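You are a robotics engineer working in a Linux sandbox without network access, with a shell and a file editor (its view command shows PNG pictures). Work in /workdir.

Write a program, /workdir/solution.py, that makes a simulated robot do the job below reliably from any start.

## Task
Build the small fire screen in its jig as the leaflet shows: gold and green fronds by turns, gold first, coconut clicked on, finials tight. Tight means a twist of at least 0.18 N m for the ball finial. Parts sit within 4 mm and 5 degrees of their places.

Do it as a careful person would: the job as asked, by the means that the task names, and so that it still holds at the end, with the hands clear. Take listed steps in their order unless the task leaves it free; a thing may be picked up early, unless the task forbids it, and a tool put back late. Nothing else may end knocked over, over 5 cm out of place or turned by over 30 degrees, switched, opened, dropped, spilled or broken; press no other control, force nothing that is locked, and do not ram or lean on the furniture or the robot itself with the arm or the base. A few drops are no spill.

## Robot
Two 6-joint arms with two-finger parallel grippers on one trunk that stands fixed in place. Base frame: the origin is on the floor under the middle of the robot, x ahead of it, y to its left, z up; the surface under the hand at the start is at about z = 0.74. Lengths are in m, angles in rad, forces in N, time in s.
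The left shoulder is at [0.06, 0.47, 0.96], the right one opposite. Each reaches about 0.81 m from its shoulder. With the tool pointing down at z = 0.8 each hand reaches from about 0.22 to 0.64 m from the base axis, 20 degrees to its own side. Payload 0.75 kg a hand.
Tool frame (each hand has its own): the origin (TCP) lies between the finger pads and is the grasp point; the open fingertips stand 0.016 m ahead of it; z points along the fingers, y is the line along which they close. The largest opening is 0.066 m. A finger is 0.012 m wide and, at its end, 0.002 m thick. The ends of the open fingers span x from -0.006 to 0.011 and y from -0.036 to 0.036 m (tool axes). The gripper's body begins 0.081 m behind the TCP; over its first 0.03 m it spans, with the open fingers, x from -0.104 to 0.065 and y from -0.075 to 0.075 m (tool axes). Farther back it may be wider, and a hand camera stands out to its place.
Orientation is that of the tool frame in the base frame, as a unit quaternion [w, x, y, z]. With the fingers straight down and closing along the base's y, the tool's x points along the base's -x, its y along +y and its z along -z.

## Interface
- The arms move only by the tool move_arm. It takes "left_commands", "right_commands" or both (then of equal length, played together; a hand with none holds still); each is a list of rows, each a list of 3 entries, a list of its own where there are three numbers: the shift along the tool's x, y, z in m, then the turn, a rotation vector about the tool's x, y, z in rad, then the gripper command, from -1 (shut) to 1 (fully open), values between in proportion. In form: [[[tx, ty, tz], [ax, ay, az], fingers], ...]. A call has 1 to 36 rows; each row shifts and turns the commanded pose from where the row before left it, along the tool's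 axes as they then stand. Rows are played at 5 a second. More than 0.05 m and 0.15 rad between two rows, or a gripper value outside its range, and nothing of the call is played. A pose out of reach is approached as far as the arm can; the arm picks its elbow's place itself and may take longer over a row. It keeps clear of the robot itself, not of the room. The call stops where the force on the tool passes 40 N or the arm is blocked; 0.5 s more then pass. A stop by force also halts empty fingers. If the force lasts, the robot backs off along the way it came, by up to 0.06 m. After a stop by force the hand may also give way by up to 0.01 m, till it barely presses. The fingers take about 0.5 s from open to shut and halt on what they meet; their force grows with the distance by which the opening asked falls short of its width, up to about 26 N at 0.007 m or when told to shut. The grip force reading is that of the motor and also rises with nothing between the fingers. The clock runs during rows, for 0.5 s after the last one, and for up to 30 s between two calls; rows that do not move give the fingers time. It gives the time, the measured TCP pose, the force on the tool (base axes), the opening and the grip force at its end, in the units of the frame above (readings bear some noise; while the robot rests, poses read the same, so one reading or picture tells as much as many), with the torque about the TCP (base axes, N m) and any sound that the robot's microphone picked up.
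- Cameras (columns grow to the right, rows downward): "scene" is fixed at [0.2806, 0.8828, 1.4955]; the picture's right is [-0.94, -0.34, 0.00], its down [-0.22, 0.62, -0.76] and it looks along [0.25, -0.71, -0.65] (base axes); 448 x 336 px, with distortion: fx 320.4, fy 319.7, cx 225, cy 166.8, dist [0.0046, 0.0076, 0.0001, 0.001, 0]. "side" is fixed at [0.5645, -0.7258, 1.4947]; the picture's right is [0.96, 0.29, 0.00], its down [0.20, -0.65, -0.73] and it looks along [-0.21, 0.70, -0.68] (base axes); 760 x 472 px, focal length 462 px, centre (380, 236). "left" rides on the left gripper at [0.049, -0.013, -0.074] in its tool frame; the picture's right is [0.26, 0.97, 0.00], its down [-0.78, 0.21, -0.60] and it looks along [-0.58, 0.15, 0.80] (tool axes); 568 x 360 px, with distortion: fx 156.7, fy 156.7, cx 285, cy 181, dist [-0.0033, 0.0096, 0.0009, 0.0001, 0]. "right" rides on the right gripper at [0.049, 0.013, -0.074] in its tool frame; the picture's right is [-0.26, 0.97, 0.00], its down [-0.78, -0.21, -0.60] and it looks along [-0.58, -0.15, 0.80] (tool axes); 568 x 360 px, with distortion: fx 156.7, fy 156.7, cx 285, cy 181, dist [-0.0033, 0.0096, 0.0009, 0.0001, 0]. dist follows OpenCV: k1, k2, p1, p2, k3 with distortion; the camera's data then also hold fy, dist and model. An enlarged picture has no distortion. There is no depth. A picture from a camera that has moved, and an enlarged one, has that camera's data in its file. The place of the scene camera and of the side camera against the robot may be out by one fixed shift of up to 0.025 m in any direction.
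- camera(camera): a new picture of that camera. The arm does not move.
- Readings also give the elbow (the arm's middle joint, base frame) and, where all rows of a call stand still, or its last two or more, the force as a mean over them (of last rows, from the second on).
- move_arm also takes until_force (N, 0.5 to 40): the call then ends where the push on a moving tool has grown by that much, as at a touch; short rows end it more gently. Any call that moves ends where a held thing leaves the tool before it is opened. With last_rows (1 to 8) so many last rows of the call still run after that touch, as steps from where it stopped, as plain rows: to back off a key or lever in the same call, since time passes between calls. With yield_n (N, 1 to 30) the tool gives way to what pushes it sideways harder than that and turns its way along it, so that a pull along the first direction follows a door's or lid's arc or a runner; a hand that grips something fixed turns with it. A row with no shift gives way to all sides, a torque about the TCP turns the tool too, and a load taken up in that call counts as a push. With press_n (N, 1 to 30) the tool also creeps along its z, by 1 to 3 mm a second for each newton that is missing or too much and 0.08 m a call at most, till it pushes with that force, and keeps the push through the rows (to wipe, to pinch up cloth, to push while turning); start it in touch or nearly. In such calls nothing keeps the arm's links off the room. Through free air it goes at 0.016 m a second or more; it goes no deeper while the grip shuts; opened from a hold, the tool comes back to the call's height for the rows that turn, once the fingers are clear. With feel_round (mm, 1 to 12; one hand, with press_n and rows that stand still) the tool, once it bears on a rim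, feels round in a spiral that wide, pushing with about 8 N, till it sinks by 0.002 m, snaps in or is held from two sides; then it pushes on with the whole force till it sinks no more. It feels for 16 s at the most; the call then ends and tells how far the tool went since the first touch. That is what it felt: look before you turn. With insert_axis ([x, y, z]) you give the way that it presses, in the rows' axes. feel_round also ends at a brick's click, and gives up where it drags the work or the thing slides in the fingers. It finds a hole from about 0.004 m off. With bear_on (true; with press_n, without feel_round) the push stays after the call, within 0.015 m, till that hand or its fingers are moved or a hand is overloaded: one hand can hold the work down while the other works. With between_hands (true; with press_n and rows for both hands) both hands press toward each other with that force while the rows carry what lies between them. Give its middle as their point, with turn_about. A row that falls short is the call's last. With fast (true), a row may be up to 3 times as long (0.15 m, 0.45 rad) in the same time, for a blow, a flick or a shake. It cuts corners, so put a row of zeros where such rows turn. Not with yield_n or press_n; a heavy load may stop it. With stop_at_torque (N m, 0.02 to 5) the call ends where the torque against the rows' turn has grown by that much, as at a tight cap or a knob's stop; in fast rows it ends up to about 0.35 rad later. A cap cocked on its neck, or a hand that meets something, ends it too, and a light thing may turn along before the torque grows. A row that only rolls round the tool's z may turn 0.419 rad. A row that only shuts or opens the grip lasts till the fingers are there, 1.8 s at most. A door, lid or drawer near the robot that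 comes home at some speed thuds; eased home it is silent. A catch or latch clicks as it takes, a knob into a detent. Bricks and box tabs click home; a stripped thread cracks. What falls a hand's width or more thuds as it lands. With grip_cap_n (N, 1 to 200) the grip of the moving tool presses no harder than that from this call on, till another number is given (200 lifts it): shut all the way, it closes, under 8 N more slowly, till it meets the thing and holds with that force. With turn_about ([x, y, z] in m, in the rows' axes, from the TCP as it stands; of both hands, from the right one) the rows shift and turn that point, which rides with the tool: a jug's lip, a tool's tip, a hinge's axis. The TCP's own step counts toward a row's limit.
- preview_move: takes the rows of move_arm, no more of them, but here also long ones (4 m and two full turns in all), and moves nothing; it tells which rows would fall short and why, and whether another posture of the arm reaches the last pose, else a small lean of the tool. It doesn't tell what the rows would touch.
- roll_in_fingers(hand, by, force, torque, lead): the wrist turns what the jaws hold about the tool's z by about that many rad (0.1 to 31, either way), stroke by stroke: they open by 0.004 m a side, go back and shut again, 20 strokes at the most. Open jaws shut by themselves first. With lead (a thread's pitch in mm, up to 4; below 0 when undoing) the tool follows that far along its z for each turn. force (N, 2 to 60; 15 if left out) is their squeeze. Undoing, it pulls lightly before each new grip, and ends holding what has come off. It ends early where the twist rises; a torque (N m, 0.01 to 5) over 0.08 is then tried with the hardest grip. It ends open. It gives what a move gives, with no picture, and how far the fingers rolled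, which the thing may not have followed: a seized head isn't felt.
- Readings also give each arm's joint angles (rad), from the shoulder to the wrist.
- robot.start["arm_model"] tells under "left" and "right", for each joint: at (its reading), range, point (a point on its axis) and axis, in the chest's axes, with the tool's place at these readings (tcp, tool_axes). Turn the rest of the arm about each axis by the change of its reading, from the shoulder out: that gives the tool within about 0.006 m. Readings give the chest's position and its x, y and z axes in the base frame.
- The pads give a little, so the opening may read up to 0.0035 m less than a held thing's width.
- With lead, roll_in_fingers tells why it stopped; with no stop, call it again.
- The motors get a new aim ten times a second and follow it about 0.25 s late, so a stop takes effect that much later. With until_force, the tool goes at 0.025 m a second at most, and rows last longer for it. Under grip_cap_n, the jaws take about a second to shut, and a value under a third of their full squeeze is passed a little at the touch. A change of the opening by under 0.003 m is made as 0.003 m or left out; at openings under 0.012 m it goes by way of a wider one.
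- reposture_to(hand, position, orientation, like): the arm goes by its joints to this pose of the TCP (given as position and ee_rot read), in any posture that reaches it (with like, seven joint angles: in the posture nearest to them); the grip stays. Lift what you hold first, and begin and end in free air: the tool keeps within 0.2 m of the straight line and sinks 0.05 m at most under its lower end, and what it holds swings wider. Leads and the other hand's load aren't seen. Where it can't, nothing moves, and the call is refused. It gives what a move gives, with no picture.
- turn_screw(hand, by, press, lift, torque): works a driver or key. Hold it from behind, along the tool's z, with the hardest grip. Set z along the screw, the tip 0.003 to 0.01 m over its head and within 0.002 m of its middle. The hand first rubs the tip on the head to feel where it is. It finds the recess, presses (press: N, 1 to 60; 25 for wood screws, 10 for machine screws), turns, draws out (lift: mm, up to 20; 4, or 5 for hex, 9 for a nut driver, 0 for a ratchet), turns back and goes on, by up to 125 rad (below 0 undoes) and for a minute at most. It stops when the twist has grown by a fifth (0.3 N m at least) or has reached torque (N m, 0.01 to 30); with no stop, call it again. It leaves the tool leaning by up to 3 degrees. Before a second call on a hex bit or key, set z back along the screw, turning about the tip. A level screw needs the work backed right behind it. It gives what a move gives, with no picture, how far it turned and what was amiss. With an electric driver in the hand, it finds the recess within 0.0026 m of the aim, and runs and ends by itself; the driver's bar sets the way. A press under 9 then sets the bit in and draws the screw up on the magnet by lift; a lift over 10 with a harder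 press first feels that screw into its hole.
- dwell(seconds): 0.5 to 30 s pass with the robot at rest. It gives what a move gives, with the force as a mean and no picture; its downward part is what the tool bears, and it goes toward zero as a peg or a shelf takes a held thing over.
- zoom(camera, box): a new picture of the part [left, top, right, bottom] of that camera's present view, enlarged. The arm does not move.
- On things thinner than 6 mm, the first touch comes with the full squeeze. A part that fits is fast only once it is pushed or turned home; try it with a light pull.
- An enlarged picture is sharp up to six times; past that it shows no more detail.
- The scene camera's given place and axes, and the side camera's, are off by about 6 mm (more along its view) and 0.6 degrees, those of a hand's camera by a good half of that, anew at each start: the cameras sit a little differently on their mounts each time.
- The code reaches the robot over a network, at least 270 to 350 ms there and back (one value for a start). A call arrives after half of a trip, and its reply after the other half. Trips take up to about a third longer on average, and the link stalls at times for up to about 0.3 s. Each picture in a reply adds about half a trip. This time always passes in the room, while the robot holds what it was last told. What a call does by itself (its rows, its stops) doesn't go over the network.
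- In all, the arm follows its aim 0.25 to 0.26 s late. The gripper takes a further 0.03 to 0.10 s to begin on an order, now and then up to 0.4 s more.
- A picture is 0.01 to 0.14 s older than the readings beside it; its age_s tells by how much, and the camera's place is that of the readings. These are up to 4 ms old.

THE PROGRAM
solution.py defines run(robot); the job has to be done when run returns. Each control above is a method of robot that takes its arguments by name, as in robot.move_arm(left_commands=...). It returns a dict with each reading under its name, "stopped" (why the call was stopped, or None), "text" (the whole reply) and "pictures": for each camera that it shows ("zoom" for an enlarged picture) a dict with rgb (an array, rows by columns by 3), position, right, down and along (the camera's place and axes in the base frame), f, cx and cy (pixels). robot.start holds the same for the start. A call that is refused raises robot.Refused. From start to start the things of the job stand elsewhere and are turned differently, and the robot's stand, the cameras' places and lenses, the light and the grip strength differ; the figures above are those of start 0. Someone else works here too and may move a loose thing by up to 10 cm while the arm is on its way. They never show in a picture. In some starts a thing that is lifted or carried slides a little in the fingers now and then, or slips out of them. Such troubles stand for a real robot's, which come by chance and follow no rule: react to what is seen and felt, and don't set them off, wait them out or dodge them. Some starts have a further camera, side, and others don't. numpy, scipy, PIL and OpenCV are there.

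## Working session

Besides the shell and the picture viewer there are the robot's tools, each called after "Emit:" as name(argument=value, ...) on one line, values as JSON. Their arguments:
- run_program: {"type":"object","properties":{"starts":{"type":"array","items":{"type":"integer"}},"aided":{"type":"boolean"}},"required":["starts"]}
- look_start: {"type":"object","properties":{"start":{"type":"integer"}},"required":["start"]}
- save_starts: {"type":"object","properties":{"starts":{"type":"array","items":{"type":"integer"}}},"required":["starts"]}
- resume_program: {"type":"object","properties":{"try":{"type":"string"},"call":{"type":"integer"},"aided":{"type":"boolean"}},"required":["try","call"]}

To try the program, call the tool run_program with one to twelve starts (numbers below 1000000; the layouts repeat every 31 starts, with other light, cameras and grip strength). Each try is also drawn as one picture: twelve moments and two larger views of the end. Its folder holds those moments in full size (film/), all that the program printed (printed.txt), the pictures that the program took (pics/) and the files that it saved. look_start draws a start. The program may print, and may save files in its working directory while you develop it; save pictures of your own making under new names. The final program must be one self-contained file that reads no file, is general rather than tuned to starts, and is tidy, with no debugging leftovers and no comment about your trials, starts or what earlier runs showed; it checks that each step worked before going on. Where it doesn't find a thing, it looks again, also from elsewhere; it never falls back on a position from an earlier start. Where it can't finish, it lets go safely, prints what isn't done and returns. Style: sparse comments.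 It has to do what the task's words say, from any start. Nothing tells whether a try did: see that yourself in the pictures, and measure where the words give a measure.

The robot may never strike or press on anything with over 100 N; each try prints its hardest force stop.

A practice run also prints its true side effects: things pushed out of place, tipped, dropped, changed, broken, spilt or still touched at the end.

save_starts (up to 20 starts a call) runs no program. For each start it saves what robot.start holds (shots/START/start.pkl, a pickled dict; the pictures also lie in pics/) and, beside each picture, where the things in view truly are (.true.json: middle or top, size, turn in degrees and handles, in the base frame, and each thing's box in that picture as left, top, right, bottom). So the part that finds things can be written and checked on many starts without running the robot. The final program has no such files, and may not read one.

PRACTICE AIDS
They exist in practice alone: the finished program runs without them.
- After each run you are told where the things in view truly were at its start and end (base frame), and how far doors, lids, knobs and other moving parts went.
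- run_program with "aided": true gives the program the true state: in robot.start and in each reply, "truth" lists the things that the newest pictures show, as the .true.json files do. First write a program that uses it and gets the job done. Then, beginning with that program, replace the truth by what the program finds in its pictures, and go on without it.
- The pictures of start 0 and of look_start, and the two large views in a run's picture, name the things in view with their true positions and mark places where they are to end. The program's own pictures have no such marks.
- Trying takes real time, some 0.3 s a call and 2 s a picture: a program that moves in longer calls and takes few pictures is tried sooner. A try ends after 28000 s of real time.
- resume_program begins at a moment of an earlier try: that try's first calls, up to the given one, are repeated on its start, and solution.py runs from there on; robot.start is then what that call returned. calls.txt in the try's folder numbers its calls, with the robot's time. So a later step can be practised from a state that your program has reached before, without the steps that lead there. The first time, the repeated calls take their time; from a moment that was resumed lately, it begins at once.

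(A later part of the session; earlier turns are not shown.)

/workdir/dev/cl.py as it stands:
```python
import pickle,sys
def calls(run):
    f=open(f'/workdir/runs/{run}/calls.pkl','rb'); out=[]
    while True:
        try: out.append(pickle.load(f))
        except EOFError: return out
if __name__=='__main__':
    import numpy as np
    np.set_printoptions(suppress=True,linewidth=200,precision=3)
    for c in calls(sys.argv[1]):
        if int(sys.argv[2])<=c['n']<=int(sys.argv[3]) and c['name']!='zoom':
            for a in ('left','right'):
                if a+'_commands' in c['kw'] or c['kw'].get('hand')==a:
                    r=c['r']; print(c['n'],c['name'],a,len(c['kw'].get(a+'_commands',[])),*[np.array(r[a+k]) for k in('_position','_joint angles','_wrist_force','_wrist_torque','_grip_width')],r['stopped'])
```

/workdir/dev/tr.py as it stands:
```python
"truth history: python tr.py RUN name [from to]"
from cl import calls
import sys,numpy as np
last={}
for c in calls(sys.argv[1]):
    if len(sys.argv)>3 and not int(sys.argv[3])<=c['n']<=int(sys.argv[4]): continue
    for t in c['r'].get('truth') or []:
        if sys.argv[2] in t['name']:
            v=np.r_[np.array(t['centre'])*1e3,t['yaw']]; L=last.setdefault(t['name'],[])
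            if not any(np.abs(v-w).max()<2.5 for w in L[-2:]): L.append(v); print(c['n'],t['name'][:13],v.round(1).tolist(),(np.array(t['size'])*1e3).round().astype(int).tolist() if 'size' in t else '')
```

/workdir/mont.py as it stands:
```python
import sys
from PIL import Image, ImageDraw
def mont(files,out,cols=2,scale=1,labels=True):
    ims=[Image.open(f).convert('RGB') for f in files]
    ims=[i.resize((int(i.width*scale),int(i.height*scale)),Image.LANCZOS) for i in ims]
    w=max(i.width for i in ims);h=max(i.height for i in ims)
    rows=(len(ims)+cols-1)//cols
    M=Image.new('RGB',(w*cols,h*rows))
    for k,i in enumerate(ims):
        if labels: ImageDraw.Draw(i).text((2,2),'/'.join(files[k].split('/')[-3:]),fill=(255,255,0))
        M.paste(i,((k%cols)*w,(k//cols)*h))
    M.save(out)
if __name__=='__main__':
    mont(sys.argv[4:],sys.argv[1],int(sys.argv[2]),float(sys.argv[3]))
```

```bash
cd /workdir; cat tr.py | head -30; python tr.py 015_start48 "arching green" 350 365; python tr.py 015_start45 "arching gold" 258 420;  ./lr 015_start45 267 420 130 | grep -v "glide\|travel" | head -30; python dev/cl.py 015_start48 356 358;  python dev/cl.py 015_start45 264 266
```

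```text
import json,sys,pickle,os
names=None
T={}
for s in range(40):
    t=json.load(open(f'shots/{s}/pics/000_scene.true.json'))['things']
    T[s]=t
for nm in ['palm trunk','arched foot','copper upright','socketed copper rail','plain copper rail','brass mesh panel','drooping gold frond','upright gold frond','drooping green frond']:
    print(nm)
    for s in range(33):
        print(' ',s,' | '.join(f"{x['centre']} y{x['yaw']} t{x['tilt']} {x['foot_top_z']}" for x in T[s] if x['name']==nm))
print(set((x['name'],tuple(x['size'])) for s in T for x in T[s]))
palm trunk
  0 [0.489, 0.145, 0.76] y-179.0 t92 [0.745, 0.776]
  1 [0.584, 0.509, 0.76] y166.0 t72 [0.706, 0.815]
  2 [0.477, -0.003, 0.761] y-57.0 t90 [0.75, 0.773]
  3 [0.462, 0.12, 0.76] y-168.0 t92 [0.745, 0.776]
  4 [0.623, 0.251, 0.761] y141.0 t90 [0.75, 0.773]
  5 [0.331, 0.495, 0.76] y157.0 t72 [0.702, 0.817]
  6 [0.496, 0.238, 0.761] y170.0 t90 [0.749, 0.773]
  7 [0.46, 0.236, 0.764] y167.0 t90 [0.746, 0.782]
  8 [0.508, 0.123, 0.761] y-96.0 t89 [0.746, 0.777]
  9 [0.523, 0.408, 0.761] y-139.0 t90 [0.75, 0.773]
  10 [0.566, 0.314, 0.75] y111.0 t100 [0.707, 0.794]
  11 [0.332, 0.456, 0.768] y-88.0 t91 [0.755, 0.78]
  12 [0.372, 0.515, 0.75] y123.0 t92 [0.735, 0.766]
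  13 [0.485, 0.196, 0.759] y69.0 t95 [0.734, 0.785]
  14 [0.539, 0.169, 0.762] y-75.0 t92 [0.743, 0.781]
  15 [0.615, 0.097, 0.76] y134.0 t91 [0.747, 0.772]
  16 [0.585, 0.353, 0.762] y52.0 t86 [0.74, 0.785]
  17 [0.526, 0.283, 0.761] y-148.0 t90 [0.75, 0.773]
  18 [0.408, 0.5, 0.769] y-45.0 t86 [0.749, 0.788]
  19 [0.488, 0.72, 0.76] y-82.0 t72 [0.706, 0.815]
  20 [0.51, 0.149, 0.76] y-61.0 t92 [0.745, 0.776]
  21 [0.62, 0.201, 0.76] y-58.0 t90 [0.749, 0.772]
  22 [0.339, 0.401, 0.769] y-47.0 t86 [0.748, 0.79]
  23 [0.492, 0.155, 0.763] y124.0 t95 [0.743, 0.783]
  24 [0.392, 0.413, 0.768] y26.0 t92 [0.753, 0.784]
  25 [0.546, 0.314, 0.75] y111.0 t100 [0.707, 0.793]
  26 [0.566, 0.169, 0.76] y71.0 t91 [0.748, 0.773]
  27 [0.616, 0.172, 0.76] y96.0 t91 [0.747, 0.772]
  28 [0.583, 0.231, 0.76] y-150.0 t92 [0.745, 0.776]
  29 [0.511, 0.264, 0.75] y112.0 t101 [0.706, 0.794]
  30 [0.557, 0.259, 0.761] y-165.0 t90 [0.75, 0.773]
  31 [0.489, 0.145, 0.76] y-179.0 t92 [0.745, 0.776]
  32 [0.584, 0.509, 0.76] y166.0 t72 [0.706, 0.815]
arched foot
  0 [0.414, -0.328, 0.805] y-94.0 t0 [0.758, 0.852] | [0.451, -0.419, 0.796] y96.0 t8 [0.74, 0.853]
  1 [0.497, -0.526, 0.804] y176.0 t3 [0.753, 0.856] | [0.449, -0.561, 0.796] y175.0 t8 [0.74, 0.853]
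  2 [0.348, -0.528, 0.787] y94.0 t0 [0.74, 0.834] | [0.412, -0.462, 0.805] y-91.0 t0 [0.758, 0.852]
  3 [0.436, -0.377, 0.805] y-69.0 t0 [0.758, 0.852] | [0.521, -0.454, 0.796] y146.0 t8 [0.74, 0.853]
  4 [0.419, -0.487, 0.787] y111.0 t0 [0.74, 0.834] | [0.43, -0.399, 0.805] y-89.0 t0 [0.758, 0.852]
  5 [0.424, -0.347, 0.805] y-106.0 t0 [0.758, 0.852] | [0.449, -0.475, 0.787] y-124.0 t0 [0.74, 0.834]
  6 [0.281, -0.353, 0.787] y-174.0 t0 [0.74, 0.834] | [0.494, -0.478, 0.752] y-179.0 t90 [0.732, 0.772]
  7 [0.48, -0.379, 0.796] y113.0 t8 [0.74, 0.853] | [0.578, -0.371, 0.796] y4.0 t8 [0.74, 0.853]
  8 [0.337, -0.27, 0.757] y-90.0 t104 [0.728, 0.785] | [0.424, -0.452, 0.787] y115.0 t0 [0.74, 0.834]
  9 [0.4, -0.242, 0.796] y-6.0 t8 [0.74, 0.853] | [0.526, -0.305, 0.787] y-97.0 t0 [0.74, 0.834]
  10 [0.483, -0.319, 0.796] y-70.0 t8 [0.74, 0.853] | [0.413, -0.482, 0.752] y-75.0 t92 [0.728, 0.775]
  11 [0.434, -0.324, 0.805] y75.0 t0 [0.758, 0.852] | [0.38, -0.452, 0.787] y-77.0 t0 [0.74, 0.834]
  12 [0.597, -0.424, 0.787] y-101.0 t0 [0.74, 0.834] | [0.396, -0.485, 0.752] y-161.0 t90 [0.732, 0.772]
  13 [0.725, -0.332, 0.796] y-96.0 t8 [0.74, 0.853] | [0.479, -0.452, 0.755] y-64.0 t76 [0.732, 0.778]
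  14 [0.54, -0.503, 0.787] y-87.0 t0 [0.74, 0.834] | [0.404, -0.402, 0.796] y53.0 t8 [0.74, 0.853]
  15 [0.381, -0.364, 0.805] y-98.0 t0 [0.758, 0.852] | [0.444, -0.494, 0.796] y-45.0 t8 [0.74, 0.853]
  16 [0.572, -0.369, 0.796] y161.0 t8 [0.74, 0.853] | [0.404, -0.17, 0.767] y64.0 t111 [0.719, 0.815]
  17 [0.626, -0.388, 0.787] y-155.0 t0 [0.74, 0.834] | [0.484, -0.469, 0.787] y115.0 t0 [0.74, 0.834]
  18 [0.452, -0.342, 0.805] y-59.0 t0 [0.758, 0.852] | [0.484, -0.434, 0.787] y107.0 t0 [0.74, 0.834]
  19 [0.425, -0.33, 0.805] y-97.0 t0 [0.758, 0.852] | [0.38, -0.447, 0.796] y-49.0 t8 [0.74, 0.853]
  20 [0.413, -0.398, 0.805] y-66.0 t0 [0.758, 0.852] | [0.488, -0.481, 0.796] y-36.0 t8 [0.74, 0.853]
  21 [0.443, -0.38, 0.796] y-178.0 t8 [0.74, 0.853] | [0.659, -0.442, 0.787] y-115.0 t0 [0.74, 0.834]
  22 [0.511, -0.479, 0.787] y104.0 t0 [0.74, 0.834] | [0.371, -0.472, 0.796] y150.0 t8 [0.74, 0.853]
  23 [0.752, -0.328, 0.796] y74.0 t8 [0.74, 0.853] | [0.553, -0.442, 0.796] y-112.0 t8 [0.74, 0.853]
  24 [0.344, -0.405, 0.787] y-120.0 t0 [0.74, 0.834] | [0.677, -0.182, 0.787] y-22.0 t0 [0.74, 0.834]
  25 [0.547, -0.452, 0.787] y-56.0 t0 [0.74, 0.834] | [0.352, -0.448, 0.755] y58.0 t76 [0.732, 0.778]
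  26 [0.501, -0.37, 0.761] y-162.0 t83 [0.732, 0.789] | [0.492, -0.515, 0.796] y108.0 t8 [0.74, 0.853]
  27 [0.381, -0.442, 0.796] y113.0 t8 [0.74, 0.853] | [0.509, -0.468, 0.796] y0.0 t8 [0.74, 0.853]
  28 [0.48, -0.431, 0.787] y112.0 t0 [0.74, 0.834] | [0.617, -0.375, 0.796] y171.0 t8 [0.74, 0.853]
  29 [0.417, -0.451, 0.8] y10.0 t5 [0.748, 0.853] | [0.641, -0.44, 0.787] y170.0 t0 [0.74, 0.834]
  30 [0.368, -0.391, 0.796] y107.0 t8 [0.74, 0.853] | [0.431, -0.462, 0.787] y-99.0 t0 [0.74, 0.834]
  31 [0.414, -0.329, 0.805] y-94.0 t0 [0.758, 0.852] | [0.45, -0.419, 0.796] y96.0 t8 [0.74, 0.853]
  32 [0.497, -0.526, 0.804] y176.0 t3 [0.753, 0.856] | [0.449, -0.561, 0.796] y175.0 t8 [0.74, 0.853]
copper upright
  0 [0.548, -0.339, 0.875] y-94.0 t0 [0.758, 0.993] | [0.594, -0.397, 0.875] y-94.0 t0 [0.758, 0.993]
  1 [0.59, -0.447, 0.875] y-97.0 t0 [0.758, 0.993] | [0.633, -0.508, 0.875] y-97.0 t0 [0.758, 0.993]
  2 [0.548, -0.409, 0.875] y-91.0 t0 [0.758, 0.993] | [0.597, -0.464, 0.875] y-91.0 t0 [0.758, 0.993]
  3 [0.562, -0.328, 0.875] y-69.0 t0 [0.758, 0.993] | [0.628, -0.361, 0.875] y-69.0 t0 [0.758, 0.993]
  4 [0.564, -0.342, 0.875] y-89.0 t0 [0.758, 0.993] | [0.615, -0.397, 0.875] y-89.0 t0 [0.758, 0.993]
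  5 [0.554, -0.384, 0.875] y-106.0 t0 [0.758, 0.993] | [0.587, -0.451, 0.875] y-106.0 t0 [0.758, 0.993]
  6 [0.616, -0.34, 0.875] y-90.0 t0 [0.758, 0.993] | [0.666, -0.395, 0.875] y-90.0 t0 [0.758, 0.993]
  7 [0.59, -0.269, 0.875] y-84.0 t0 [0.758, 0.993] | [0.645, -0.319, 0.875] y-84.0 t0 [0.758, 0.993]
  8 [0.53, -0.315, 0.875] y-90.0 t0 [0.758, 0.993] | [0.58, -0.37, 0.875] y-90.0 t0 [0.758, 0.993]
  9 [0.584, -0.217, 0.875] y-97.0 t0 [0.758, 0.993] | [0.626, -0.278, 0.875] y-97.0 t0 [0.758, 0.993]
  10 [0.597, -0.35, 0.875] y-99.0 t0 [0.758, 0.993] | [0.638, -0.412, 0.875] y-99.0 t0 [0.758, 0.993]
  11 [0.544, -0.315, 0.875] y-94.0 t0 [0.758, 0.993] | [0.591, -0.373, 0.875] y-94.0 t0 [0.758, 0.993]
  12 [0.53, -0.315, 0.875] y-90.0 t0 [0.758, 0.993] | [0.58, -0.37, 0.875] y-90.0 t0 [0.758, 0.993]
  13 [0.574, -0.293, 0.875] y-85.0 t0 [0.758, 0.993] | [0.628, -0.343, 0.875] y-85.0 t0 [0.758, 0.993]
  14 [0.604, -0.366, 0.875] y-88.0 t0 [0.758, 0.993] | [0.655, -0.42, 0.875] y-88.0 t0 [0.758, 0.993]
  15 [0.515, -0.382, 0.875] y-98.0 t0 [0.758, 0.993] | [0.557, -0.443, 0.875] y-98.0 t0 [0.758, 0.993]
  16 [0.605, -0.259, 0.875] y-105.0 t0 [0.758, 0.993] | [0.639, -0.325, 0.875] y-105.0 t0 [0.758, 0.993]
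  17 [0.51, -0.321, 0.875] y-94.0 t0 [0.758, 0.993] | [0.555, -0.379, 0.875] y-94.0 t0 [0.758, 0.993]
  18 [0.554, -0.32, 0.875] y-72.0 t0 [0.758, 0.993] | [0.619, -0.357, 0.875] y-72.0 t0 [0.758, 0.993]
  19 [0.559, -0.346, 0.875] y-97.0 t0 [0.758, 0.993] | [0.602, -0.406, 0.875] y-97.0 t0 [0.758, 0.993]
  20 [0.536, -0.343, 0.875] y-66.0 t0 [0.758, 0.993] | [0.604, -0.374, 0.875] y-66.0 t0 [0.758, 0.993]
  21 [0.572, -0.305, 0.875] y-88.0 t0 [0.758, 0.993] | [0.623, -0.359, 0.875] y-88.0 t0 [0.758, 0.993]
  22 [0.57, -0.348, 0.875] y-88.0 t0 [0.758, 0.993] | [0.622, -0.401, 0.875] y-88.0 t0 [0.758, 0.993]
  23 [0.636, -0.337, 0.875] y-89.0 t0 [0.758, 0.993] | [0.687, -0.391, 0.875] y-89.0 t0 [0.758, 0.993]
  24 [0.523, -0.305, 0.875] y-96.0 t0 [0.758, 0.993] | [0.567, -0.365, 0.875] y-96.0 t0 [0.758, 0.993]
  25 [0.58, -0.315, 0.875] y-90.0 t0 [0.758, 0.993] | [0.63, -0.37, 0.875] y-90.0 t0 [0.758, 0.993]
  26 [0.566, -0.442, 0.875] y-98.0 t0 [0.758, 0.993] | [0.607, -0.502, 0.875] y-97.0 t0 [0.758, 0.993]
  27 [0.557, -0.365, 0.875] y-96.0 t0 [0.758, 0.993] | [0.601, -0.425, 0.875] y-96.0 t0 [0.758, 0.993]
  28 [0.664, -0.328, 0.875] y-99.0 t0 [0.758, 0.993] | [0.705, -0.39, 0.875] y-99.0 t0 [0.758, 0.993]
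  29 [0.503, -0.404, 0.875] y-90.0 t0 [0.758, 0.993] | [0.553, -0.459, 0.875] y-90.0 t0 [0.758, 0.993]
  30 [0.551, -0.334, 0.875] y-96.0 t0 [0.758, 0.993] | [0.596, -0.393, 0.875] y-96.0 t0 [0.758, 0.993]
  31 [0.548, -0.339, 0.875] y-94.0 t0 [0.758, 0.993] | [0.594, -0.397, 0.875] y-94.0 t0 [0.758, 0.993]
  32 [0.59, -0.447, 0.875] y-97.0 t0 [0.758, 0.993] | [0.633, -0.508, 0.875] y-97.0 t0 [0.758, 0.993]
socketed copper rail
  0 [0.369, 0.1, 0.796] y-90.0 t0 [0.774, 0.818]
  1 [0.422, 0.014, 0.796] y-93.0 t0 [0.774, 0.818]
  2 [0.383, -0.003, 0.796] y-89.0 t0 [0.774, 0.818]
  3 [0.374, 0.106, 0.796] y-91.0 t0 [0.774, 0.818]
  4 [0.439, 0.06, 0.796] y-90.0 t0 [0.774, 0.818]
  5 [0.375, 0.118, 0.796] y-92.0 t0 [0.774, 0.818]
  6 [0.389, 0.11, 0.796] y-90.0 t0 [0.774, 0.818]
  7 [0.389, 0.16, 0.796] y-90.0 t0 [0.774, 0.818]
  8 [0.389, 0.11, 0.796] y-90.0 t0 [0.774, 0.818]
  9 [0.368, 0.226, 0.796] y-90.0 t0 [0.774, 0.818]
  10 [0.439, 0.11, 0.796] y-90.0 t0 [0.774, 0.818]
  11 [0.379, 0.119, 0.796] y-89.0 t0 [0.774, 0.818]
  12 [0.384, 0.126, 0.796] y-92.0 t0 [0.774, 0.818]
  13 [0.374, 0.159, 0.796] y-91.0 t0 [0.774, 0.818]
  14 [0.439, 0.06, 0.796] y-90.0 t0 [0.774, 0.818]
  15 [0.372, 0.062, 0.796] y-91.0 t0 [0.774, 0.818]
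  16 [0.389, 0.21, 0.796] y-90.0 t0 [0.774, 0.818]
  17 [0.373, 0.098, 0.796] y-87.0 t0 [0.774, 0.818]
  18 [0.37, 0.11, 0.796] y-88.0 t0 [0.774, 0.818]
  19 [0.382, 0.116, 0.796] y-88.0 t0 [0.774, 0.818]
  20 [0.369, 0.103, 0.796] y-91.0 t0 [0.774, 0.818]
  21 [0.425, 0.126, 0.796] y-87.0 t0 [0.774, 0.818]
  22 [0.389, 0.06, 0.796] y-90.0 t0 [0.774, 0.818]
  23 [0.389, 0.052, 0.796] y-90.0 t0 [0.774, 0.818]
  24 [0.366, 0.158, 0.796] y-89.0 t0 [0.774, 0.818]
  25 [0.439, 0.11, 0.796] y-90.0 t0 [0.774, 0.818]
  26 [0.379, 0.016, 0.796] y-88.0 t0 [0.774, 0.818]
  27 [0.378, 0.115, 0.796] y-89.0 t0 [0.774, 0.818]
  28 [0.423, 0.128, 0.796] y-89.0 t0 [0.774, 0.818]
  29 [0.389, 0.06, 0.796] y-90.0 t0 [0.774, 0.818]
  30 [0.369, 0.12, 0.796] y-92.0 t0 [0.774, 0.818]
  31 [0.369, 0.1, 0.796] y-90.0 t0 [0.774, 0.818]
  32 [0.422, 0.014, 0.796] y-93.0 t0 [0.774, 0.818]
plain copper rail
  0 [0.3, 0.1, 0.782] y-90.0 t0 [0.764, 0.8]
  1 [0.354, 0.017, 0.782] y-93.0 t0 [0.764, 0.8]
  2 [0.314, -0.005, 0.782] y-89.0 t0 [0.764, 0.8]
  3 [0.305, 0.107, 0.782] y-91.0 t0 [0.764, 0.8]
  4 [0.37, 0.06, 0.782] y-90.0 t0 [0.764, 0.8]
  5 [0.306, 0.12, 0.782] y-92.0 t0 [0.764, 0.8]
  6 [0.32, 0.11, 0.782] y-90.0 t0 [0.764, 0.8]
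  7 [0.32, 0.16, 0.782] y-90.0 t0 [0.764, 0.8]
  8 [0.32, 0.11, 0.782] y-90.0 t0 [0.764, 0.8]
  9 [0.299, 0.226, 0.782] y-90.0 t0 [0.764, 0.8]
  10 [0.37, 0.11, 0.782] y-90.0 t0 [0.764, 0.8]
  11 [0.31, 0.118, 0.782] y-89.0 t0 [0.764, 0.8]
  12 [0.315, 0.128, 0.782] y-92.0 t0 [0.764, 0.8]
  13 [0.306, 0.16, 0.782] y-91.0 t0 [0.764, 0.8]
  14 [0.37, 0.06, 0.782] y-90.0 t0 [0.764, 0.8]
  15 [0.304, 0.063, 0.782] y-91.0 t0 [0.764, 0.8]
  16 [0.32, 0.21, 0.782] y-90.0 t0 [0.764, 0.8]
  17 [0.304, 0.094, 0.782] y-87.0 t0 [0.764, 0.8]
  18 [0.301, 0.107, 0.782] y-88.0 t0 [0.764, 0.8]
  19 [0.313, 0.114, 0.782] y-88.0 t0 [0.764, 0.8]
  20 [0.3, 0.105, 0.782] y-91.0 t0 [0.764, 0.8]
  21 [0.356, 0.123, 0.782] y-87.0 t0 [0.764, 0.8]
  22 [0.32, 0.06, 0.782] y-90.0 t0 [0.764, 0.8]
  23 [0.321, 0.052, 0.782] y-90.0 t0 [0.764, 0.8]
  24 [0.298, 0.157, 0.782] y-89.0 t0 [0.764, 0.8]
  25 [0.37, 0.11, 0.782] y-90.0 t0 [0.764, 0.8]
  26 [0.31, 0.014, 0.782] y-88.0 t0 [0.764, 0.8]
  27 [0.309, 0.114, 0.782] y-89.0 t0 [0.764, 0.8]
  28 [0.354, 0.127, 0.782] y-89.0 t0 [0.764, 0.8]
  29 [0.32, 0.06, 0.782] y-90.0 t0 [0.764, 0.8]
  30 [0.301, 0.122, 0.782] y-92.0 t0 [0.764, 0.8]
  31 [0.3, 0.1, 0.782] y-90.0 t0 [0.764, 0.8]
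  32 [0.354, 0.017, 0.782] y-93.0 t0 [0.764, 0.8]
brass mesh panel
  0 [0.543, 0.591, 0.859] y0.0 t2 [0.758, 0.961]
  1 [0.524, 0.436, 0.859] y2.0 t2 [0.758, 0.961]
  2 [0.464, 0.497, 0.859] y14.0 t2 [0.758, 0.961]
  3 [0.444, 0.559, 0.859] y9.0 t2 [0.758, 0.961]
  4 [0.586, 0.548, 0.859] y10.0 t2 [0.758, 0.961]
  5 [0.436, 0.55, 0.859] y1.0 t0 [0.758, 0.96]
  6 [0.519, 0.6, 0.859] y-13.0 t2 [0.758, 0.961]
  7 [0.446, 0.6, 0.859] y-6.0 t2 [0.758, 0.961]
  8 [0.467, 0.569, 0.859] y2.0 t2 [0.758, 0.961]
  9 [0.56, 0.703, 0.859] y0.0 t2 [0.758, 0.961]
  10 [0.562, 0.598, 0.859] y-7.0 t2 [0.758, 0.961]
  11 [0.447, 0.601, 0.859] y-14.0 t2 [0.758, 0.961]
  12 [0.506, 0.608, 0.859] y0.0 t2 [0.758, 0.961]
  13 [0.443, 0.626, 0.859] y1.0 t2 [0.758, 0.961]
  14 [0.512, 0.519, 0.859] y-3.0 t2 [0.758, 0.961]
  15 [0.515, 0.534, 0.859] y3.0 t2 [0.758, 0.961]
  16 [0.447, 0.692, 0.859] y15.0 t2 [0.758, 0.961]
  17 [0.575, 0.587, 0.859] y3.0 t2 [0.758, 0.961]
  18 [0.471, 0.593, 0.859] y-2.0 t2 [0.758, 0.961]
  19 [0.463, 0.542, 0.859] y-2.0 t2 [0.758, 0.961]
  20 [0.449, 0.58, 0.859] y12.0 t2 [0.758, 0.961]
  21 [0.517, 0.572, 0.859] y6.0 t2 [0.758, 0.961]
  22 [0.458, 0.503, 0.859] y3.0 t2 [0.758, 0.961]
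  23 [0.461, 0.549, 0.859] y8.0 t2 [0.758, 0.961]
  24 [0.471, 0.646, 0.859] y-18.0 t2 [0.758, 0.961]
  25 [0.575, 0.591, 0.859] y2.0 t2 [0.758, 0.961]
  26 [0.481, 0.491, 0.859] y19.0 t2 [0.758, 0.961]
  27 [0.475, 0.6, 0.859] y2.0 t2 [0.758, 0.961]
  28 [0.573, 0.6, 0.859] y-3.0 t2 [0.758, 0.961]
  29 [0.462, 0.524, 0.859] y13.0 t2 [0.758, 0.961]
  30 [0.543, 0.601, 0.859] y-11.0 t2 [0.758, 0.961]
  31 [0.543, 0.59, 0.859] y0.0 t2 [0.758, 0.961]
  32 [0.524, 0.436, 0.859] y2.0 t2 [0.758, 0.961]
drooping gold frond
  0 [0.572, 0.363, 0.813] y-92.0 t2 [0.769, 0.857]
  1 [0.648, 0.269, 0.813] y-90.0 t2 [0.769, 0.857]
  2 [0.58, 0.27, 0.813] y-87.0 t2 [0.769, 0.857]
  3 [0.598, 0.369, 0.813] y-90.0 t2 [0.769, 0.857]
  4 [0.648, 0.319, 0.813] y-90.0 t2 [0.769, 0.857]
  5 [0.584, 0.38, 0.813] y-91.0 t2 [0.769, 0.857]
  6 [0.598, 0.369, 0.813] y-90.0 t2 [0.769, 0.857]
  7 [0.615, 0.411, 0.813] y-90.0 t2 [0.769, 0.857]
  8 [0.59, 0.382, 0.813] y-87.0 t2 [0.769, 0.857]
  9 [0.599, 0.511, 0.813] y-85.0 t2 [0.769, 0.857]
  10 [0.648, 0.369, 0.813] y-90.0 t2 [0.769, 0.857]
  11 [0.58, 0.38, 0.813] y-87.0 t2 [0.769, 0.857]
  12 [0.609, 0.381, 0.813] y-88.0 t2 [0.769, 0.857]
  13 [0.596, 0.411, 0.813] y-92.0 t2 [0.769, 0.857]
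  14 [0.639, 0.319, 0.813] y-91.0 t2 [0.769, 0.857]
  15 [0.587, 0.348, 0.813] y-91.0 t2 [0.769, 0.857]
  16 [0.601, 0.494, 0.813] y-86.0 t2 [0.769, 0.857]
  17 [0.606, 0.366, 0.813] y-88.0 t2 [0.769, 0.857]
  18 [0.603, 0.405, 0.813] y-92.0 t2 [0.769, 0.857]
< truncated lines 236-410 >
...8, 0.993]
  23 [0.636, -0.337, 0.875] y-89.0 t0 [0.758, 0.993] | [0.687, -0.391, 0.875] y-89.0 t0 [0.758, 0.993]
  24 [0.523, -0.305, 0.875] y-96.0 t0 [0.758, 0.993] | [0.567, -0.365, 0.875] y-96.0 t0 [0.758, 0.993]
  25 [0.58, -0.315, 0.875] y-90.0 t0 [0.758, 0.993] | [0.63, -0.37, 0.875] y-90.0 t0 [0.758, 0.993]
  26 [0.566, -0.442, 0.875] y-98.0 t0 [0.758, 0.993] | [0.607, -0.502, 0.875] y-97.0 t0 [0.758, 0.993]
  27 [0.557, -0.365, 0.875] y-96.0 t0 [0.758, 0.993] | [0.601, -0.425, 0.875] y-96.0 t0 [0.758, 0.993]
  28 [0.664, -0.328, 0.875] y-99.0 t0 [0.758, 0.993] | [0.705, -0.39, 0.875] y-99.0 t0 [0.758, 0.993]
  29 [0.503, -0.404, 0.875] y-90.0 t0 [0.758, 0.993] | [0.553, -0.459, 0.875] y-90.0 t0 [0.758, 0.993]
  30 [0.551, -0.334, 0.875] y-96.0 t0 [0.758, 0.993] | [0.596, -0.393, 0.875] y-96.0 t0 [0.758, 0.993]
  31 [0.548, -0.339, 0.875] y-94.0 t0 [0.758, 0.993] | [0.594, -0.397, 0.875] y-94.0 t0 [0.758, 0.993]
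  32 [0.59, -0.447, 0.875] y-97.0 t0 [0.758, 0.993] | [0.633, -0.508, 0.875] y-97.0 t0 [0.758, 0.993]
socketed copper rail
  0 [0.369, 0.1, 0.796] y-90.0 t0 [0.774, 0.818]
  1 [0.422, 0.014, 0.796] y-93.0 t0 [0.774, 0.818]
  2 [0.383, -0.003, 0.796] y-89.0 t0 [0.774, 0.818]
  3 [0.374, 0.106, 0.796] y-91.0 t0 [0.774, 0.818]
  4 [0.439, 0.06, 0.796] y-90.0 t0 [0.774, 0.818]
  5 [0.375, 0.118, 0.796] y-92.0 t0 [0.774, 0.818]
  6 [0.389, 0.11, 0.796] y-90.0 t0 [0.774, 0.818]
  7 [0.389, 0.16, 0.796] y-90.0 t0 [0.774, 0.818]
  8 [0.389, 0.11, 0.796] y-90.0 t0 [0.774, 0.818]
  9 [0.368, 0.226, 0.796] y-90.0 t0 [0.774, 0.818]
  10 [0.439, 0.11, 0.796] y-90.0 t0 [0.774, 0.818]
  11 [0.379, 0.119, 0.796] y-89.0 t0 [0.774, 0.818]
  12 [0.384, 0.126, 0.796] y-92.0 t0 [0.774, 0.818]
  13 [0.374, 0.159, 0.796] y-91.0 t0 [0.774, 0.818]
  14 [0.439, 0.06, 0.796] y-90.0 t0 [0.774, 0.818]
  15 [0.372, 0.062, 0.796] y-91.0 t0 [0.774, 0.818]
  16 [0.389, 0.21, 0.796] y-90.0 t0 [0.774, 0.818]
  17 [0.373, 0.098, 0.796] y-87.0 t0 [0.774, 0.818]
  18 [0.37, 0.11, 0.796] y-88.0 t0 [0.774, 0.818]
  19 [0.382, 0.116, 0.796] y-88.0 t0 [0.774, 0.818]
  20 [0.369, 0.103, 0.796] y-91.0 t0 [0.774, 0.818]
  21 [0.425, 0.126, 0.796] y-87.0 t0 [0.774, 0.818]
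  22 [0.389, 0.06, 0.796] y-90.0 t0 [0.774, 0.818]
  23 [0.389, 0.052, 0.796] y-90.0 t0 [0.774, 0.818]
  24 [0.366, 0.158, 0.796] y-89.0 t0 [0.774, 0.818]
  25 [0.439, 0.11, 0.796] y-90.0 t0 [0.774, 0.818]
  26 [0.379, 0.016, 0.796] y-88.0 t0 [0.774, 0.818]
  27 [0.378, 0.115, 0.796] y-89.0 t0 [0.774, 0.818]
  28 [0.423, 0.128, 0.796] y-89.0 t0 [0.774, 0.818]
  29 [0.389, 0.06, 0.796] y-90.0 t0 [0.774, 0.818]
  30 [0.369, 0.12, 0.796] y-92.0 t0 [0.774, 0.818]
  31 [0.369, 0.1, 0.796] y-90.0 t0 [0.774, 0.818]
  32 [0.422, 0.014, 0.796] y-93.0 t0 [0.774, 0.818]
plain copper rail
  0 [0.3, 0.1, 0.782] y-90.0 t0 [0.764, 0.8]
  1 [0.354, 0.017, 0.782] y-93.0 t0 [0.764, 0.8]
  2 [0.314, -0.005, 0.782] y-89.0 t0 [0.764, 0.8]
  3 [0.305, 0.107, 0.782] y-91.0 t0 [0.764, 0.8]
  4 [0.37, 0.06, 0.782] y-90.0 t0 [0.764, 0.8]
  5 [0.306, 0.12, 0.782] y-92.0 t0 [0.764, 0.8]
  6 [0.32, 0.11, 0.782] y-90.0 t0 [0.764, 0.8]
  7 [0.32, 0.16, 0.782] y-90.0 t0 [0.764, 0.8]
  8 [0.32, 0.11, 0.782] y-90.0 t0 [0.764, 0.8]
  9 [0.299, 0.226, 0.782] y-90.0 t0 [0.764, 0.8]
  10 [0.37, 0.11, 0.782] y-90.0 t0 [0.764, 0.8]
  11 [0.31, 0.118, 0.782] y-89.0 t0 [0.764, 0.8]
  12 [0.315, 0.128, 0.782] y-92.0 t0 [0.764, 0.8]
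  13 [0.306, 0.16, 0.782] y-91.0 t0 [0.764, 0.8]
  14 [0.37, 0.06, 0.782] y-90.0 t0 [0.764, 0.8]
  15 [0.304, 0.063, 0.782] y-91.0 t0 [0.764, 0.8]
  16 [0.32, 0.21, 0.782] y-90.0 t0 [0.764, 0.8]
  17 [0.304, 0.094, 0.782] y-87.0 t0 [0.764, 0.8]
  18 [0.301, 0.107, 0.782] y-88.0 t0 [0.764, 0.8]
  19 [0.313, 0.114, 0.782] y-88.0 t0 [0.764, 0.8]
  20 [0.3, 0.105, 0.782] y-91.0 t0 [0.764, 0.8]
  21 [0.356, 0.123, 0.782] y-87.0 t0 [0.764, 0.8]
  22 [0.32, 0.06, 0.782] y-90.0 t0 [0.764, 0.8]
  23 [0.321, 0.052, 0.782] y-90.0 t0 [0.764, 0.8]
  24 [0.298, 0.157, 0.782] y-89.0 t0 [0.764, 0.8]
  25 [0.37, 0.11, 0.782] y-90.0 t0 [0.764, 0.8]
  26 [0.31, 0.014, 0.782] y-88.0 t0 [0.764, 0.8]
  27 [0.309, 0.114, 0.782] y-89.0 t0 [0.764, 0.8]
  28 [0.354, 0.127, 0.782] y-89.0 t0 [0.764, 0.8]
  29 [0.32, 0.06, 0.782] y-90.0 t0 [0.764, 0.8]
  30 [0.301, 0.122, 0.782] y-92.0 t0 [0.764, 0.8]
  31 [0.3, 0.1, 0.782] y-90.0 t0 [0.764, 0.8]
  32 [0.354, 0.017, 0.782] y-93.0 t0 [0.764, 0.8]
brass mesh panel
  0 [0.543, 0.591, 0.859] y0.0 t2 [0.758, 0.961]
  1 [0.524, 0.436, 0.859] y2.0 t2 [0.758, 0.961]
  2 [0.464, 0.497, 0.859] y14.0 t2 [0.758, 0.961]
  3 [0.444, 0.559, 0.859] y9.0 t2 [0.758, 0.961]
  4 [0.586, 0.548, 0.859] y10.0 t2 [0.758, 0.961]
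  5 [0.436, 0.55, 0.859] y1.0 t0 [0.758, 0.96]
  6 [0.519, 0.6, 0.859] y-13.0 t2 [0.758, 0.961]
  7 [0.446, 0.6, 0.859] y-6.0 t2 [0.758, 0.961]
  8 [0.467, 0.569, 0.859] y2.0 t2 [0.758, 0.961]
  9 [0.56, 0.703, 0.859] y0.0 t2 [0.758, 0.961]
  10 [0.562, 0.598, 0.859] y-7.0 t2 [0.758, 0.961]
  11 [0.447, 0.601, 0.859] y-14.0 t2 [0.758, 0.961]
  12 [0.506, 0.608, 0.859] y0.0 t2 [0.758, 0.961]
  13 [0.443, 0.626, 0.859] y1.0 t2 [0.758, 0.961]
  14 [0.512, 0.519, 0.859] y-3.0 t2 [0.758, 0.961]
  15 [0.515, 0.534, 0.859] y3.0 t2 [0.758, 0.961]
  16 [0.447, 0.692, 0.859] y15.0 t2 [0.758, 0.961]
  17 [0.575, 0.587, 0.859] y3.0 t2 [0.758, 0.961]
  18 [0.471, 0.593, 0.859] y-2.0 t2 [0.758, 0.961]
  19 [0.463, 0.542, 0.859] y-2.0 t2 [0.758, 0.961]
  20 [0.449, 0.58, 0.859] y12.0 t2 [0.758, 0.961]
  21 [0.517, 0.572, 0.859] y6.0 t2 [0.758, 0.961]
  22 [0.458, 0.503, 0.859] y3.0 t2 [0.758, 0.961]
  23 [0.461, 0.549, 0.859] y8.0 t2 [0.758, 0.961]
  24 [0.471, 0.646, 0.859] y-18.0 t2 [0.758, 0.961]
  25 [0.575, 0.591, 0.859] y2.0 t2 [0.758, 0.961]
  26 [0.481, 0.491, 0.859] y19.0 t2 [0.758, 0.961]
  27 [0.475, 0.6, 0.859] y2.0 t2 [0.758, 0.961]
  28 [0.573, 0.6, 0.859] y-3.0 t2 [0.758, 0.961]
  29 [0.462, 0.524, 0.859] y13.0 t2 [0.758, 0.961]
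  30 [0.543, 0.601, 0.859] y-11.0 t2 [0.758, 0.961]
  31 [0.543, 0.59, 0.859] y0.0 t2 [0.758, 0.961]
  32 [0.524, 0.436, 0.859] y2.0 t2 [0.758, 0.961]
drooping gold frond
  0 [0.572, 0.363, 0.813] y-92.0 t2 [0.769, 0.857]
  1 [0.648, 0.269, 0.813] y-90.0 t2 [0.769, 0.857]
  2 [0.58, 0.27, 0.813] y-87.0 t2 [0.769, 0.857]
  3 [0.598, 0.369, 0.813] y-90.0 t2 [0.769, 0.857]
  4 [0.648, 0.319, 0.813] y-90.0 t2 [0.769, 0.857]
  5 [0.584, 0.38, 0.813] y-91.0 t2 [0.769, 0.857]
  6 [0.598, 0.369, 0.813] y-90.0 t2 [0.769, 0.857]
  7 [0.615, 0.411, 0.813] y-90.0 t2 [0.769, 0.857]
  8 [0.59, 0.382, 0.813] y-87.0 t2 [0.769, 0.857]
  9 [0.599, 0.511, 0.813] y-85.0 t2 [0.769, 0.857]
  10 [0.648, 0.369, 0.813] y-90.0 t2 [0.769, 0.857]
  11 [0.58, 0.38, 0.813] y-87.0 t2 [0.769, 0.857]
  12 [0.609, 0.381, 0.813] y-88.0 t2 [0.769, 0.857]
  13 [0.596, 0.411, 0.813] y-92.0 t2 [0.769, 0.857]
  14 [0.639, 0.319, 0.813] y-91.0 t2 [0.769, 0.857]
  15 [0.587, 0.348, 0.813] y-91.0 t2 [0.769, 0.857]
  16 [0.601, 0.494, 0.813] y-86.0 t2 [0.769, 0.857]
  17 [0.606, 0.366, 0.813] y-88.0 t2 [0.769, 0.857]
  18 [0.603, 0.405, 0.813] y-92.0 t2 [0.769, 0.857]
  19 [0.598, 0.369, 0.813] y-90.0 t2 [0.769, 0.857]
  20 [0.613, 0.374, 0.813] y-92.0 t2 [0.769, 0.857]
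  21 [0.652, 0.369, 0.813] y-90.0 t2 [0.769, 0.857]
  22 [0.604, 0.327, 0.813] y-87.0 t2 [0.769, 0.857]
  23 [0.579, 0.342, 0.813] y-84.0 t2 [0.769, 0.857]
  24 [0.614, 0.44, 0.813] y-85.0 t2 [0.769, 0.857]
  25 [0.648, 0.37, 0.813] y-90.0 t2 [0.769, 0.857]
  26 [0.598, 0.269, 0.813] y-90.0 t2 [0.769, 0.857]
  27 [0.576, 0.377, 0.813] y-92.0 t2 [0.769, 0.857]
  28 [0.648, 0.369, 0.813] y-90.0 t2 [0.769, 0.857]
  29 [0.598, 0.32, 0.813] y-90.0 t2 [0.769, 0.857]
  30 [0.598, 0.37, 0.813] y-90.0 t2 [0.769, 0.857]
  31 [0.572, 0.363, 0.813] y-92.0 t2 [0.769, 0.857]
  32 [0.648, 0.269, 0.813] y-90.0 t2 [0.769, 0.857]
upright gold frond
  0 [0.371, 0.379, 0.816] y-92.0 t2 [0.775, 0.857]
  1 [0.447, 0.279, 0.816] y-90.0 t2 [0.775, 0.857]
  2 [0.379, 0.268, 0.816] y-87.0 t2 [0.775, 0.857]
  3 [0.397, 0.379, 0.816] y-90.0 t2 [0.775, 0.857]
  4 [0.447, 0.329, 0.816] y-90.0 t2 [0.775, 0.857]
  5 [0.383, 0.392, 0.816] y-91.0 t2 [0.775, 0.857]
  6 [0.397, 0.379, 0.816] y-90.0 t2 [0.775, 0.857]
  7 [0.414, 0.421, 0.816] y-90.0 t2 [0.775, 0.857]
  8 [0.39, 0.38, 0.816] y-87.0 t2 [0.775, 0.857]
  9 [0.399, 0.501, 0.816] y-85.0 t2 [0.775, 0.857]
  10 [0.447, 0.379, 0.816] y-90.0 t2 [0.775, 0.857]
  11 [0.379, 0.378, 0.816] y-87.0 t2 [0.775, 0.857]
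  12 [0.408, 0.381, 0.816] y-87.0 t2 [0.775, 0.857]
  13 [0.396, 0.427, 0.816] y-92.0 t2 [0.775, 0.857]
  14 [0.439, 0.334, 0.816] y-91.0 t2 [0.775, 0.857]
  15 [0.386, 0.359, 0.816] y-91.0 t2 [0.775, 0.857]
  16 [0.4, 0.49, 0.816] y-86.0 t2 [0.775, 0.857]
  17 [0.405, 0.369, 0.816] y-88.0 t2 [0.775, 0.857]
  18 [0.403, 0.421, 0.816] y-92.0 t2 [0.775, 0.857]
  19 [0.397, 0.379, 0.816] y-90.0 t2 [0.775, 0.857]
  20 [0.413, 0.389, 0.816] y-91.0 t2 [0.775, 0.857]
  21 [0.451, 0.38, 0.816] y-90.0 t2 [0.775, 0.857]
  22 [0.403, 0.327, 0.816] y-87.0 t2 [0.775, 0.857]
  23 [0.378, 0.33, 0.816] y-84.0 t2 [0.775, 0.857]
  24 [0.414, 0.433, 0.816] y-85.0 t2 [0.775, 0.857]
  25 
  26 [0.397, 0.279, 0.816] y-90.0 t2 [0.775, 0.857]
  27 [0.376, 0.394, 0.816] y-92.0 t2 [0.775, 0.857]
  28 [0.447, 0.379, 0.816] y-90.0 t2 [0.775, 0.857]
  29 [0.397, 0.329, 0.816] y-90.0 t2 [0.775, 0.857]
  30 [0.397, 0.379, 0.816] y-90.0 t2 [0.775, 0.857]
  31 [0.372, 0.379, 0.816] y-92.0 t2 [0.775, 0.857]
  32 [0.447, 0.279, 0.816] y-90.0 t2 [0.775, 0.857]
drooping green frond
  0 [0.647, -0.175, 0.813] y-94.0 t2 [0.769, 0.857]
  1 [0.637, -0.253, 0.813] y-89.0 t2 [0.769, 0.857]
  2 [0.613, -0.267, 0.813] y-92.0 t2 [0.769, 0.857]
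  3 [0.599, -0.156, 0.813] y-90.0 t2 [0.769, 0.857]
  4 [0.637, -0.202, 0.813] y-91.0 t2 [0.769, 0.857]
  5 [0.596, -0.172, 0.813] y-93.0 t2 [0.769, 0.857]
  6 [0.636, -0.193, 0.813] y-96.0 t2 [0.769, 0.857]
  7 [0.61, -0.109, 0.813] y-86.0 t2 [0.769, 0.857]
  8 [0.603, -0.145, 0.813] y-88.0 t2 [0.769, 0.857]
  9 [0.594, -0.047, 0.813] y-89.0 t2 [0.769, 0.857]
  10 [0.664, -0.174, 0.813] y-90.0 t2 [0.769, 0.857]
  11 [0.608, -0.161, 0.813] y-91.0 t2 [0.769, 0.857]
  12 [0.642, -0.139, 0.813] y-79.0 t2 [0.769, 0.857]
  13 [0.628, -0.131, 0.813] y-94.0 t2 [0.769, 0.857]
  14 [0.719, -0.207, 0.813] y-90.0 t2 [0.769, 0.857]
  15 [0.576, -0.201, 0.813] y-88.0 t2 [0.769, 0.857]
  16 [0.635, -0.063, 0.813] y-92.0 t2 [0.769, 0.857]
  17 [0.598, -0.149, 0.813] y-90.0 t2 [0.769, 0.857]
  18 [0.62, -0.149, 0.813] y-88.0 t2 [0.769, 0.857]
  19 [0.622, -0.173, 0.813] y-97.0 t2 [0.769, 0.857]
  20 [0.602, -0.154, 0.813] y-88.0 t2 [0.769, 0.857]
  21 [0.648, -0.149, 0.813] y-90.0 t2 [0.769, 0.857]
  22 [0.603, -0.2, 0.813] y-89.0 t2 [0.769, 0.857]
  23 [0.598, -0.199, 0.813] y-90.0 t2 [0.769, 0.857]
  24 [0.589, -0.127, 0.813] y-93.0 t2 [0.769, 0.857]
  25 [0.635, -0.16, 0.813] y-96.0 t2 [0.769, 0.857]
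  26 [0.678, -0.252, 0.813] y-93.0 t2 [0.769, 0.857]
  27 [0.656, -0.148, 0.813] y-85.0 t2 [0.769, 0.857]
  28 [0.648, -0.149, 0.813] y-90.0 t2 [0.769, 0.857]
  29 [0.649, -0.198, 0.813] y-88.0 t2 [0.769, 0.857]
  30 [0.681, -0.155, 0.813] y-90.0 t2 [0.769, 0.857]
  31 [0.647, -0.175, 0.813] y-94.0 t2 [0.769, 0.857]
  32 [0.637, -0.253, 0.813] y-89.0 t2 [0.769, 0.857]
{('rising gold frond', (0.124, 0.025, 0.041)), ('upright gold frond', (0.086, 0.023, 0.078)), ('arching gold frond', (0.119, 0.023, 0.06)), ('arching green frond', (0.119, 0.023, 0.06)), ('arched foot', (0.024, 0.15, 0.094)), ('palm trunk', (0.052, 0.022, 0.197)), ('drooping green frond', (0.073, 0.026, 0.085)), ('ball finial', (0.027, 0.027, 0.041)), ('plain copper rail', (0.345, 0.024, 0.036)), ('brass mesh panel', (0.292, 0.005, 0.202)), ('upright green frond', (0.086, 0.023, 0.078)), ('socketed copper rail', (0.345, 0.066, 0.044)), ('rising green frond', (0.124, 0.025, 0.041)), ('drooping gold frond', (0.073, 0.026, 0.086)), ('copper upright', (0.022, 0.022, 0.235))}
274 find arching gold frond [array([0.31, 1595.26]), array([0.28, 1423.02])] [(0.7, [589, 445, 765]), (0.2, [635, 319, 776])]
313 find arching gold frond [array([0.37, 557.8]), array([0.23, 371.37]), array([0.48, 230.41])] [(0.9, [609, 387, 778]), (0.9, [6
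398 find arching gold frond [array([0.52, 965.14]), array([0.8 , 421.57]), array([0.8 , 400.81])] [(0.9, [590, 400, 778]), (0.9, [
398 plan arching gold frond [13.95] ['hand over left at [9, 64, -1] tilt 7>83 lee 0.28 0.68 q4 1.3 0.9', 'fit right at [0, 0, 7] t
402 look arching gold frond [ls] [-6. 1.9 -0.1] [0.2 2.9 -1.6] arching g:0.64/619 gold rack:0.85/2149 panel rac:0.83/390
403 look arching gold frond [lsd] [-6.1 -1.2 0.3] [0.2 3. -2.3] arching g:0.58/852 gold rack:0.85/4285 panel rac:0.87/959
403 look arching gold frond [lsd] [-17.5 -3.7 1.] [3.7 10.2 -1.4] arching g:0.72/796 gold rack:0.85/4324 panel rac:0.87/959
403 TROUBLE the arching gold frond has moved
404 -- call 404
404 plan arching gold frond [18.3] ['hand over left at [9, 78, -9] tilt 21>88 lee 0.20 0.65 q4 1.5 1.5', 'fit right at [0, 0, 7] t
407 look arching gold frond [dl] [-2.6 -0.5 0.6] [-1. 1.1 1.7] arching g:0.60/703 gold rack:0.79/2954 panel rac:0.99/514
408 look arching gold frond [dlr] [-2. 1.1 1.4] [0.5 -0.3 2.2] arching g:0.52/794 gold rack:0.80/3948 panel rac:0.95/868
408 look arching gold frond [dlr] [14.1 -0.5 0.9] [-3. -6.6 -1.6] arching g:0.65/786 gold rack:0.79/3917 panel rac:0.95/868
408 TROUBLE the arching gold frond has moved
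409 -- call 409
409 plan arching gold frond [14.28] ['hand over left at [9, 64, -1] tilt 16>75 lee 0.20 0.56 q4 1.5 1.6', 'fit right at [0, 0, 7] 
412 look arching gold frond [ld] [-6.3 -0.8 1.9] [1.8 2.3 -1.4] arching g:0.48/701 gold rack:0.87/3234 panel rac:0.96/658
414 look arching gold frond [ldrs] [-4.3 -2.7 2.9] [1.2 1.2 -0.4] arching g:0.47/941 gold rack:0.84/5517 panel rac:0.96/1403
414 look arching gold frond [ldrs] [-14.8 -4.7 4.2] [3.7 8.3 -0.8] arching g:0.50/868 gold rack:0.86/5457 panel rac:0.96/1403
414 TROUBLE the arching gold frond is not where it was expected
415 -- call 415
356 move_arm right 6 [ 0.524 -0.125  0.824] [ 0.457  0.712  0.     1.487  0.991  0.677 -1.578] [-3.2 -1.1  2. ] [0.02 0.03 0.09] 0.0316 None
357 move_arm right 2 [ 0.526 -0.123  0.825] [ 0.463  0.714  0.     1.487  0.995  0.663 -1.583] [-1.  -1.   1.5] [-0.06  0.    0.05] 0.0204 None
358 move_arm right 7 [ 0.526 -0.122  0.853] [ 0.461  0.661  0.     1.478  0.941  0.7   -1.508] [ 1.   0.5 -2.1] [0.04 0.11 0.07] 0.0014 stopped in row 7 (right hand): the held thing left the tool; the commanded pose is now the measured one
264 move_arm left 7 [0.562 0.293 0.82 ] [ 0.096  0.735  0.     1.442  0.853  1.007 -1.946] [-2.8  1.   1.1] [ 0.    0.08 -0.11] 0.0315 None
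265 move_arm left 2 [0.562 0.293 0.819] [ 0.098  0.737  0.     1.442  0.855  1.007 -1.95 ] [-4.1  1.7  1.9] [ 0.01  0.03 -0.06] 0.0201 None
266 move_arm left 6 [0.564 0.291 0.848] [ 0.099  0.684  0.     1.431  0.834  1.038 -1.899] [ 0.2 -0.1 -1.9] [ 0.02 -0.04  0.06] 0.0008 stopped in row 6 (left hand): the held thing left the tool; the commanded pose is now the measured one
```

```bash
cd /workdir; rm tr.py; python dev/tr.py 015_start48 "arching green" 350 365 | head -8 | cut -c1-150; python dev/tr.py 015_start45 "arching gold" 258 420 | head -8| cut -c1-150; rm -f v/*; python mont.py v/a.jpg 1 1 runs/015_start48/look_0355_*.jpg runs/015_start45/look_0263_*.jpg runs/015_start52/look_0270_*.jpg 2>&1 | tail -1
```

```text
350 arching green [534.0, -173.0, 799.0, -90.0] [119, 23, 60]
358 arching green [591.0, -139.0, 757.0, -93.0] [119, 23, 60]
258 arching gold  [574.0, 345.0, 799.0, -91.0] [119, 23, 60]
266 arching gold  [575.0, 345.0, 802.0, -91.0] [119, 23, 60]
403 arching gold  [578.0, 344.0, 802.0, -94.0] [119, 23, 60]
410 arching gold  [575.0, 342.0, 797.0, -92.0] [119, 23, 60]
416 arching gold  [575.0, 344.0, 800.0, -91.0] [119, 23, 60]
```

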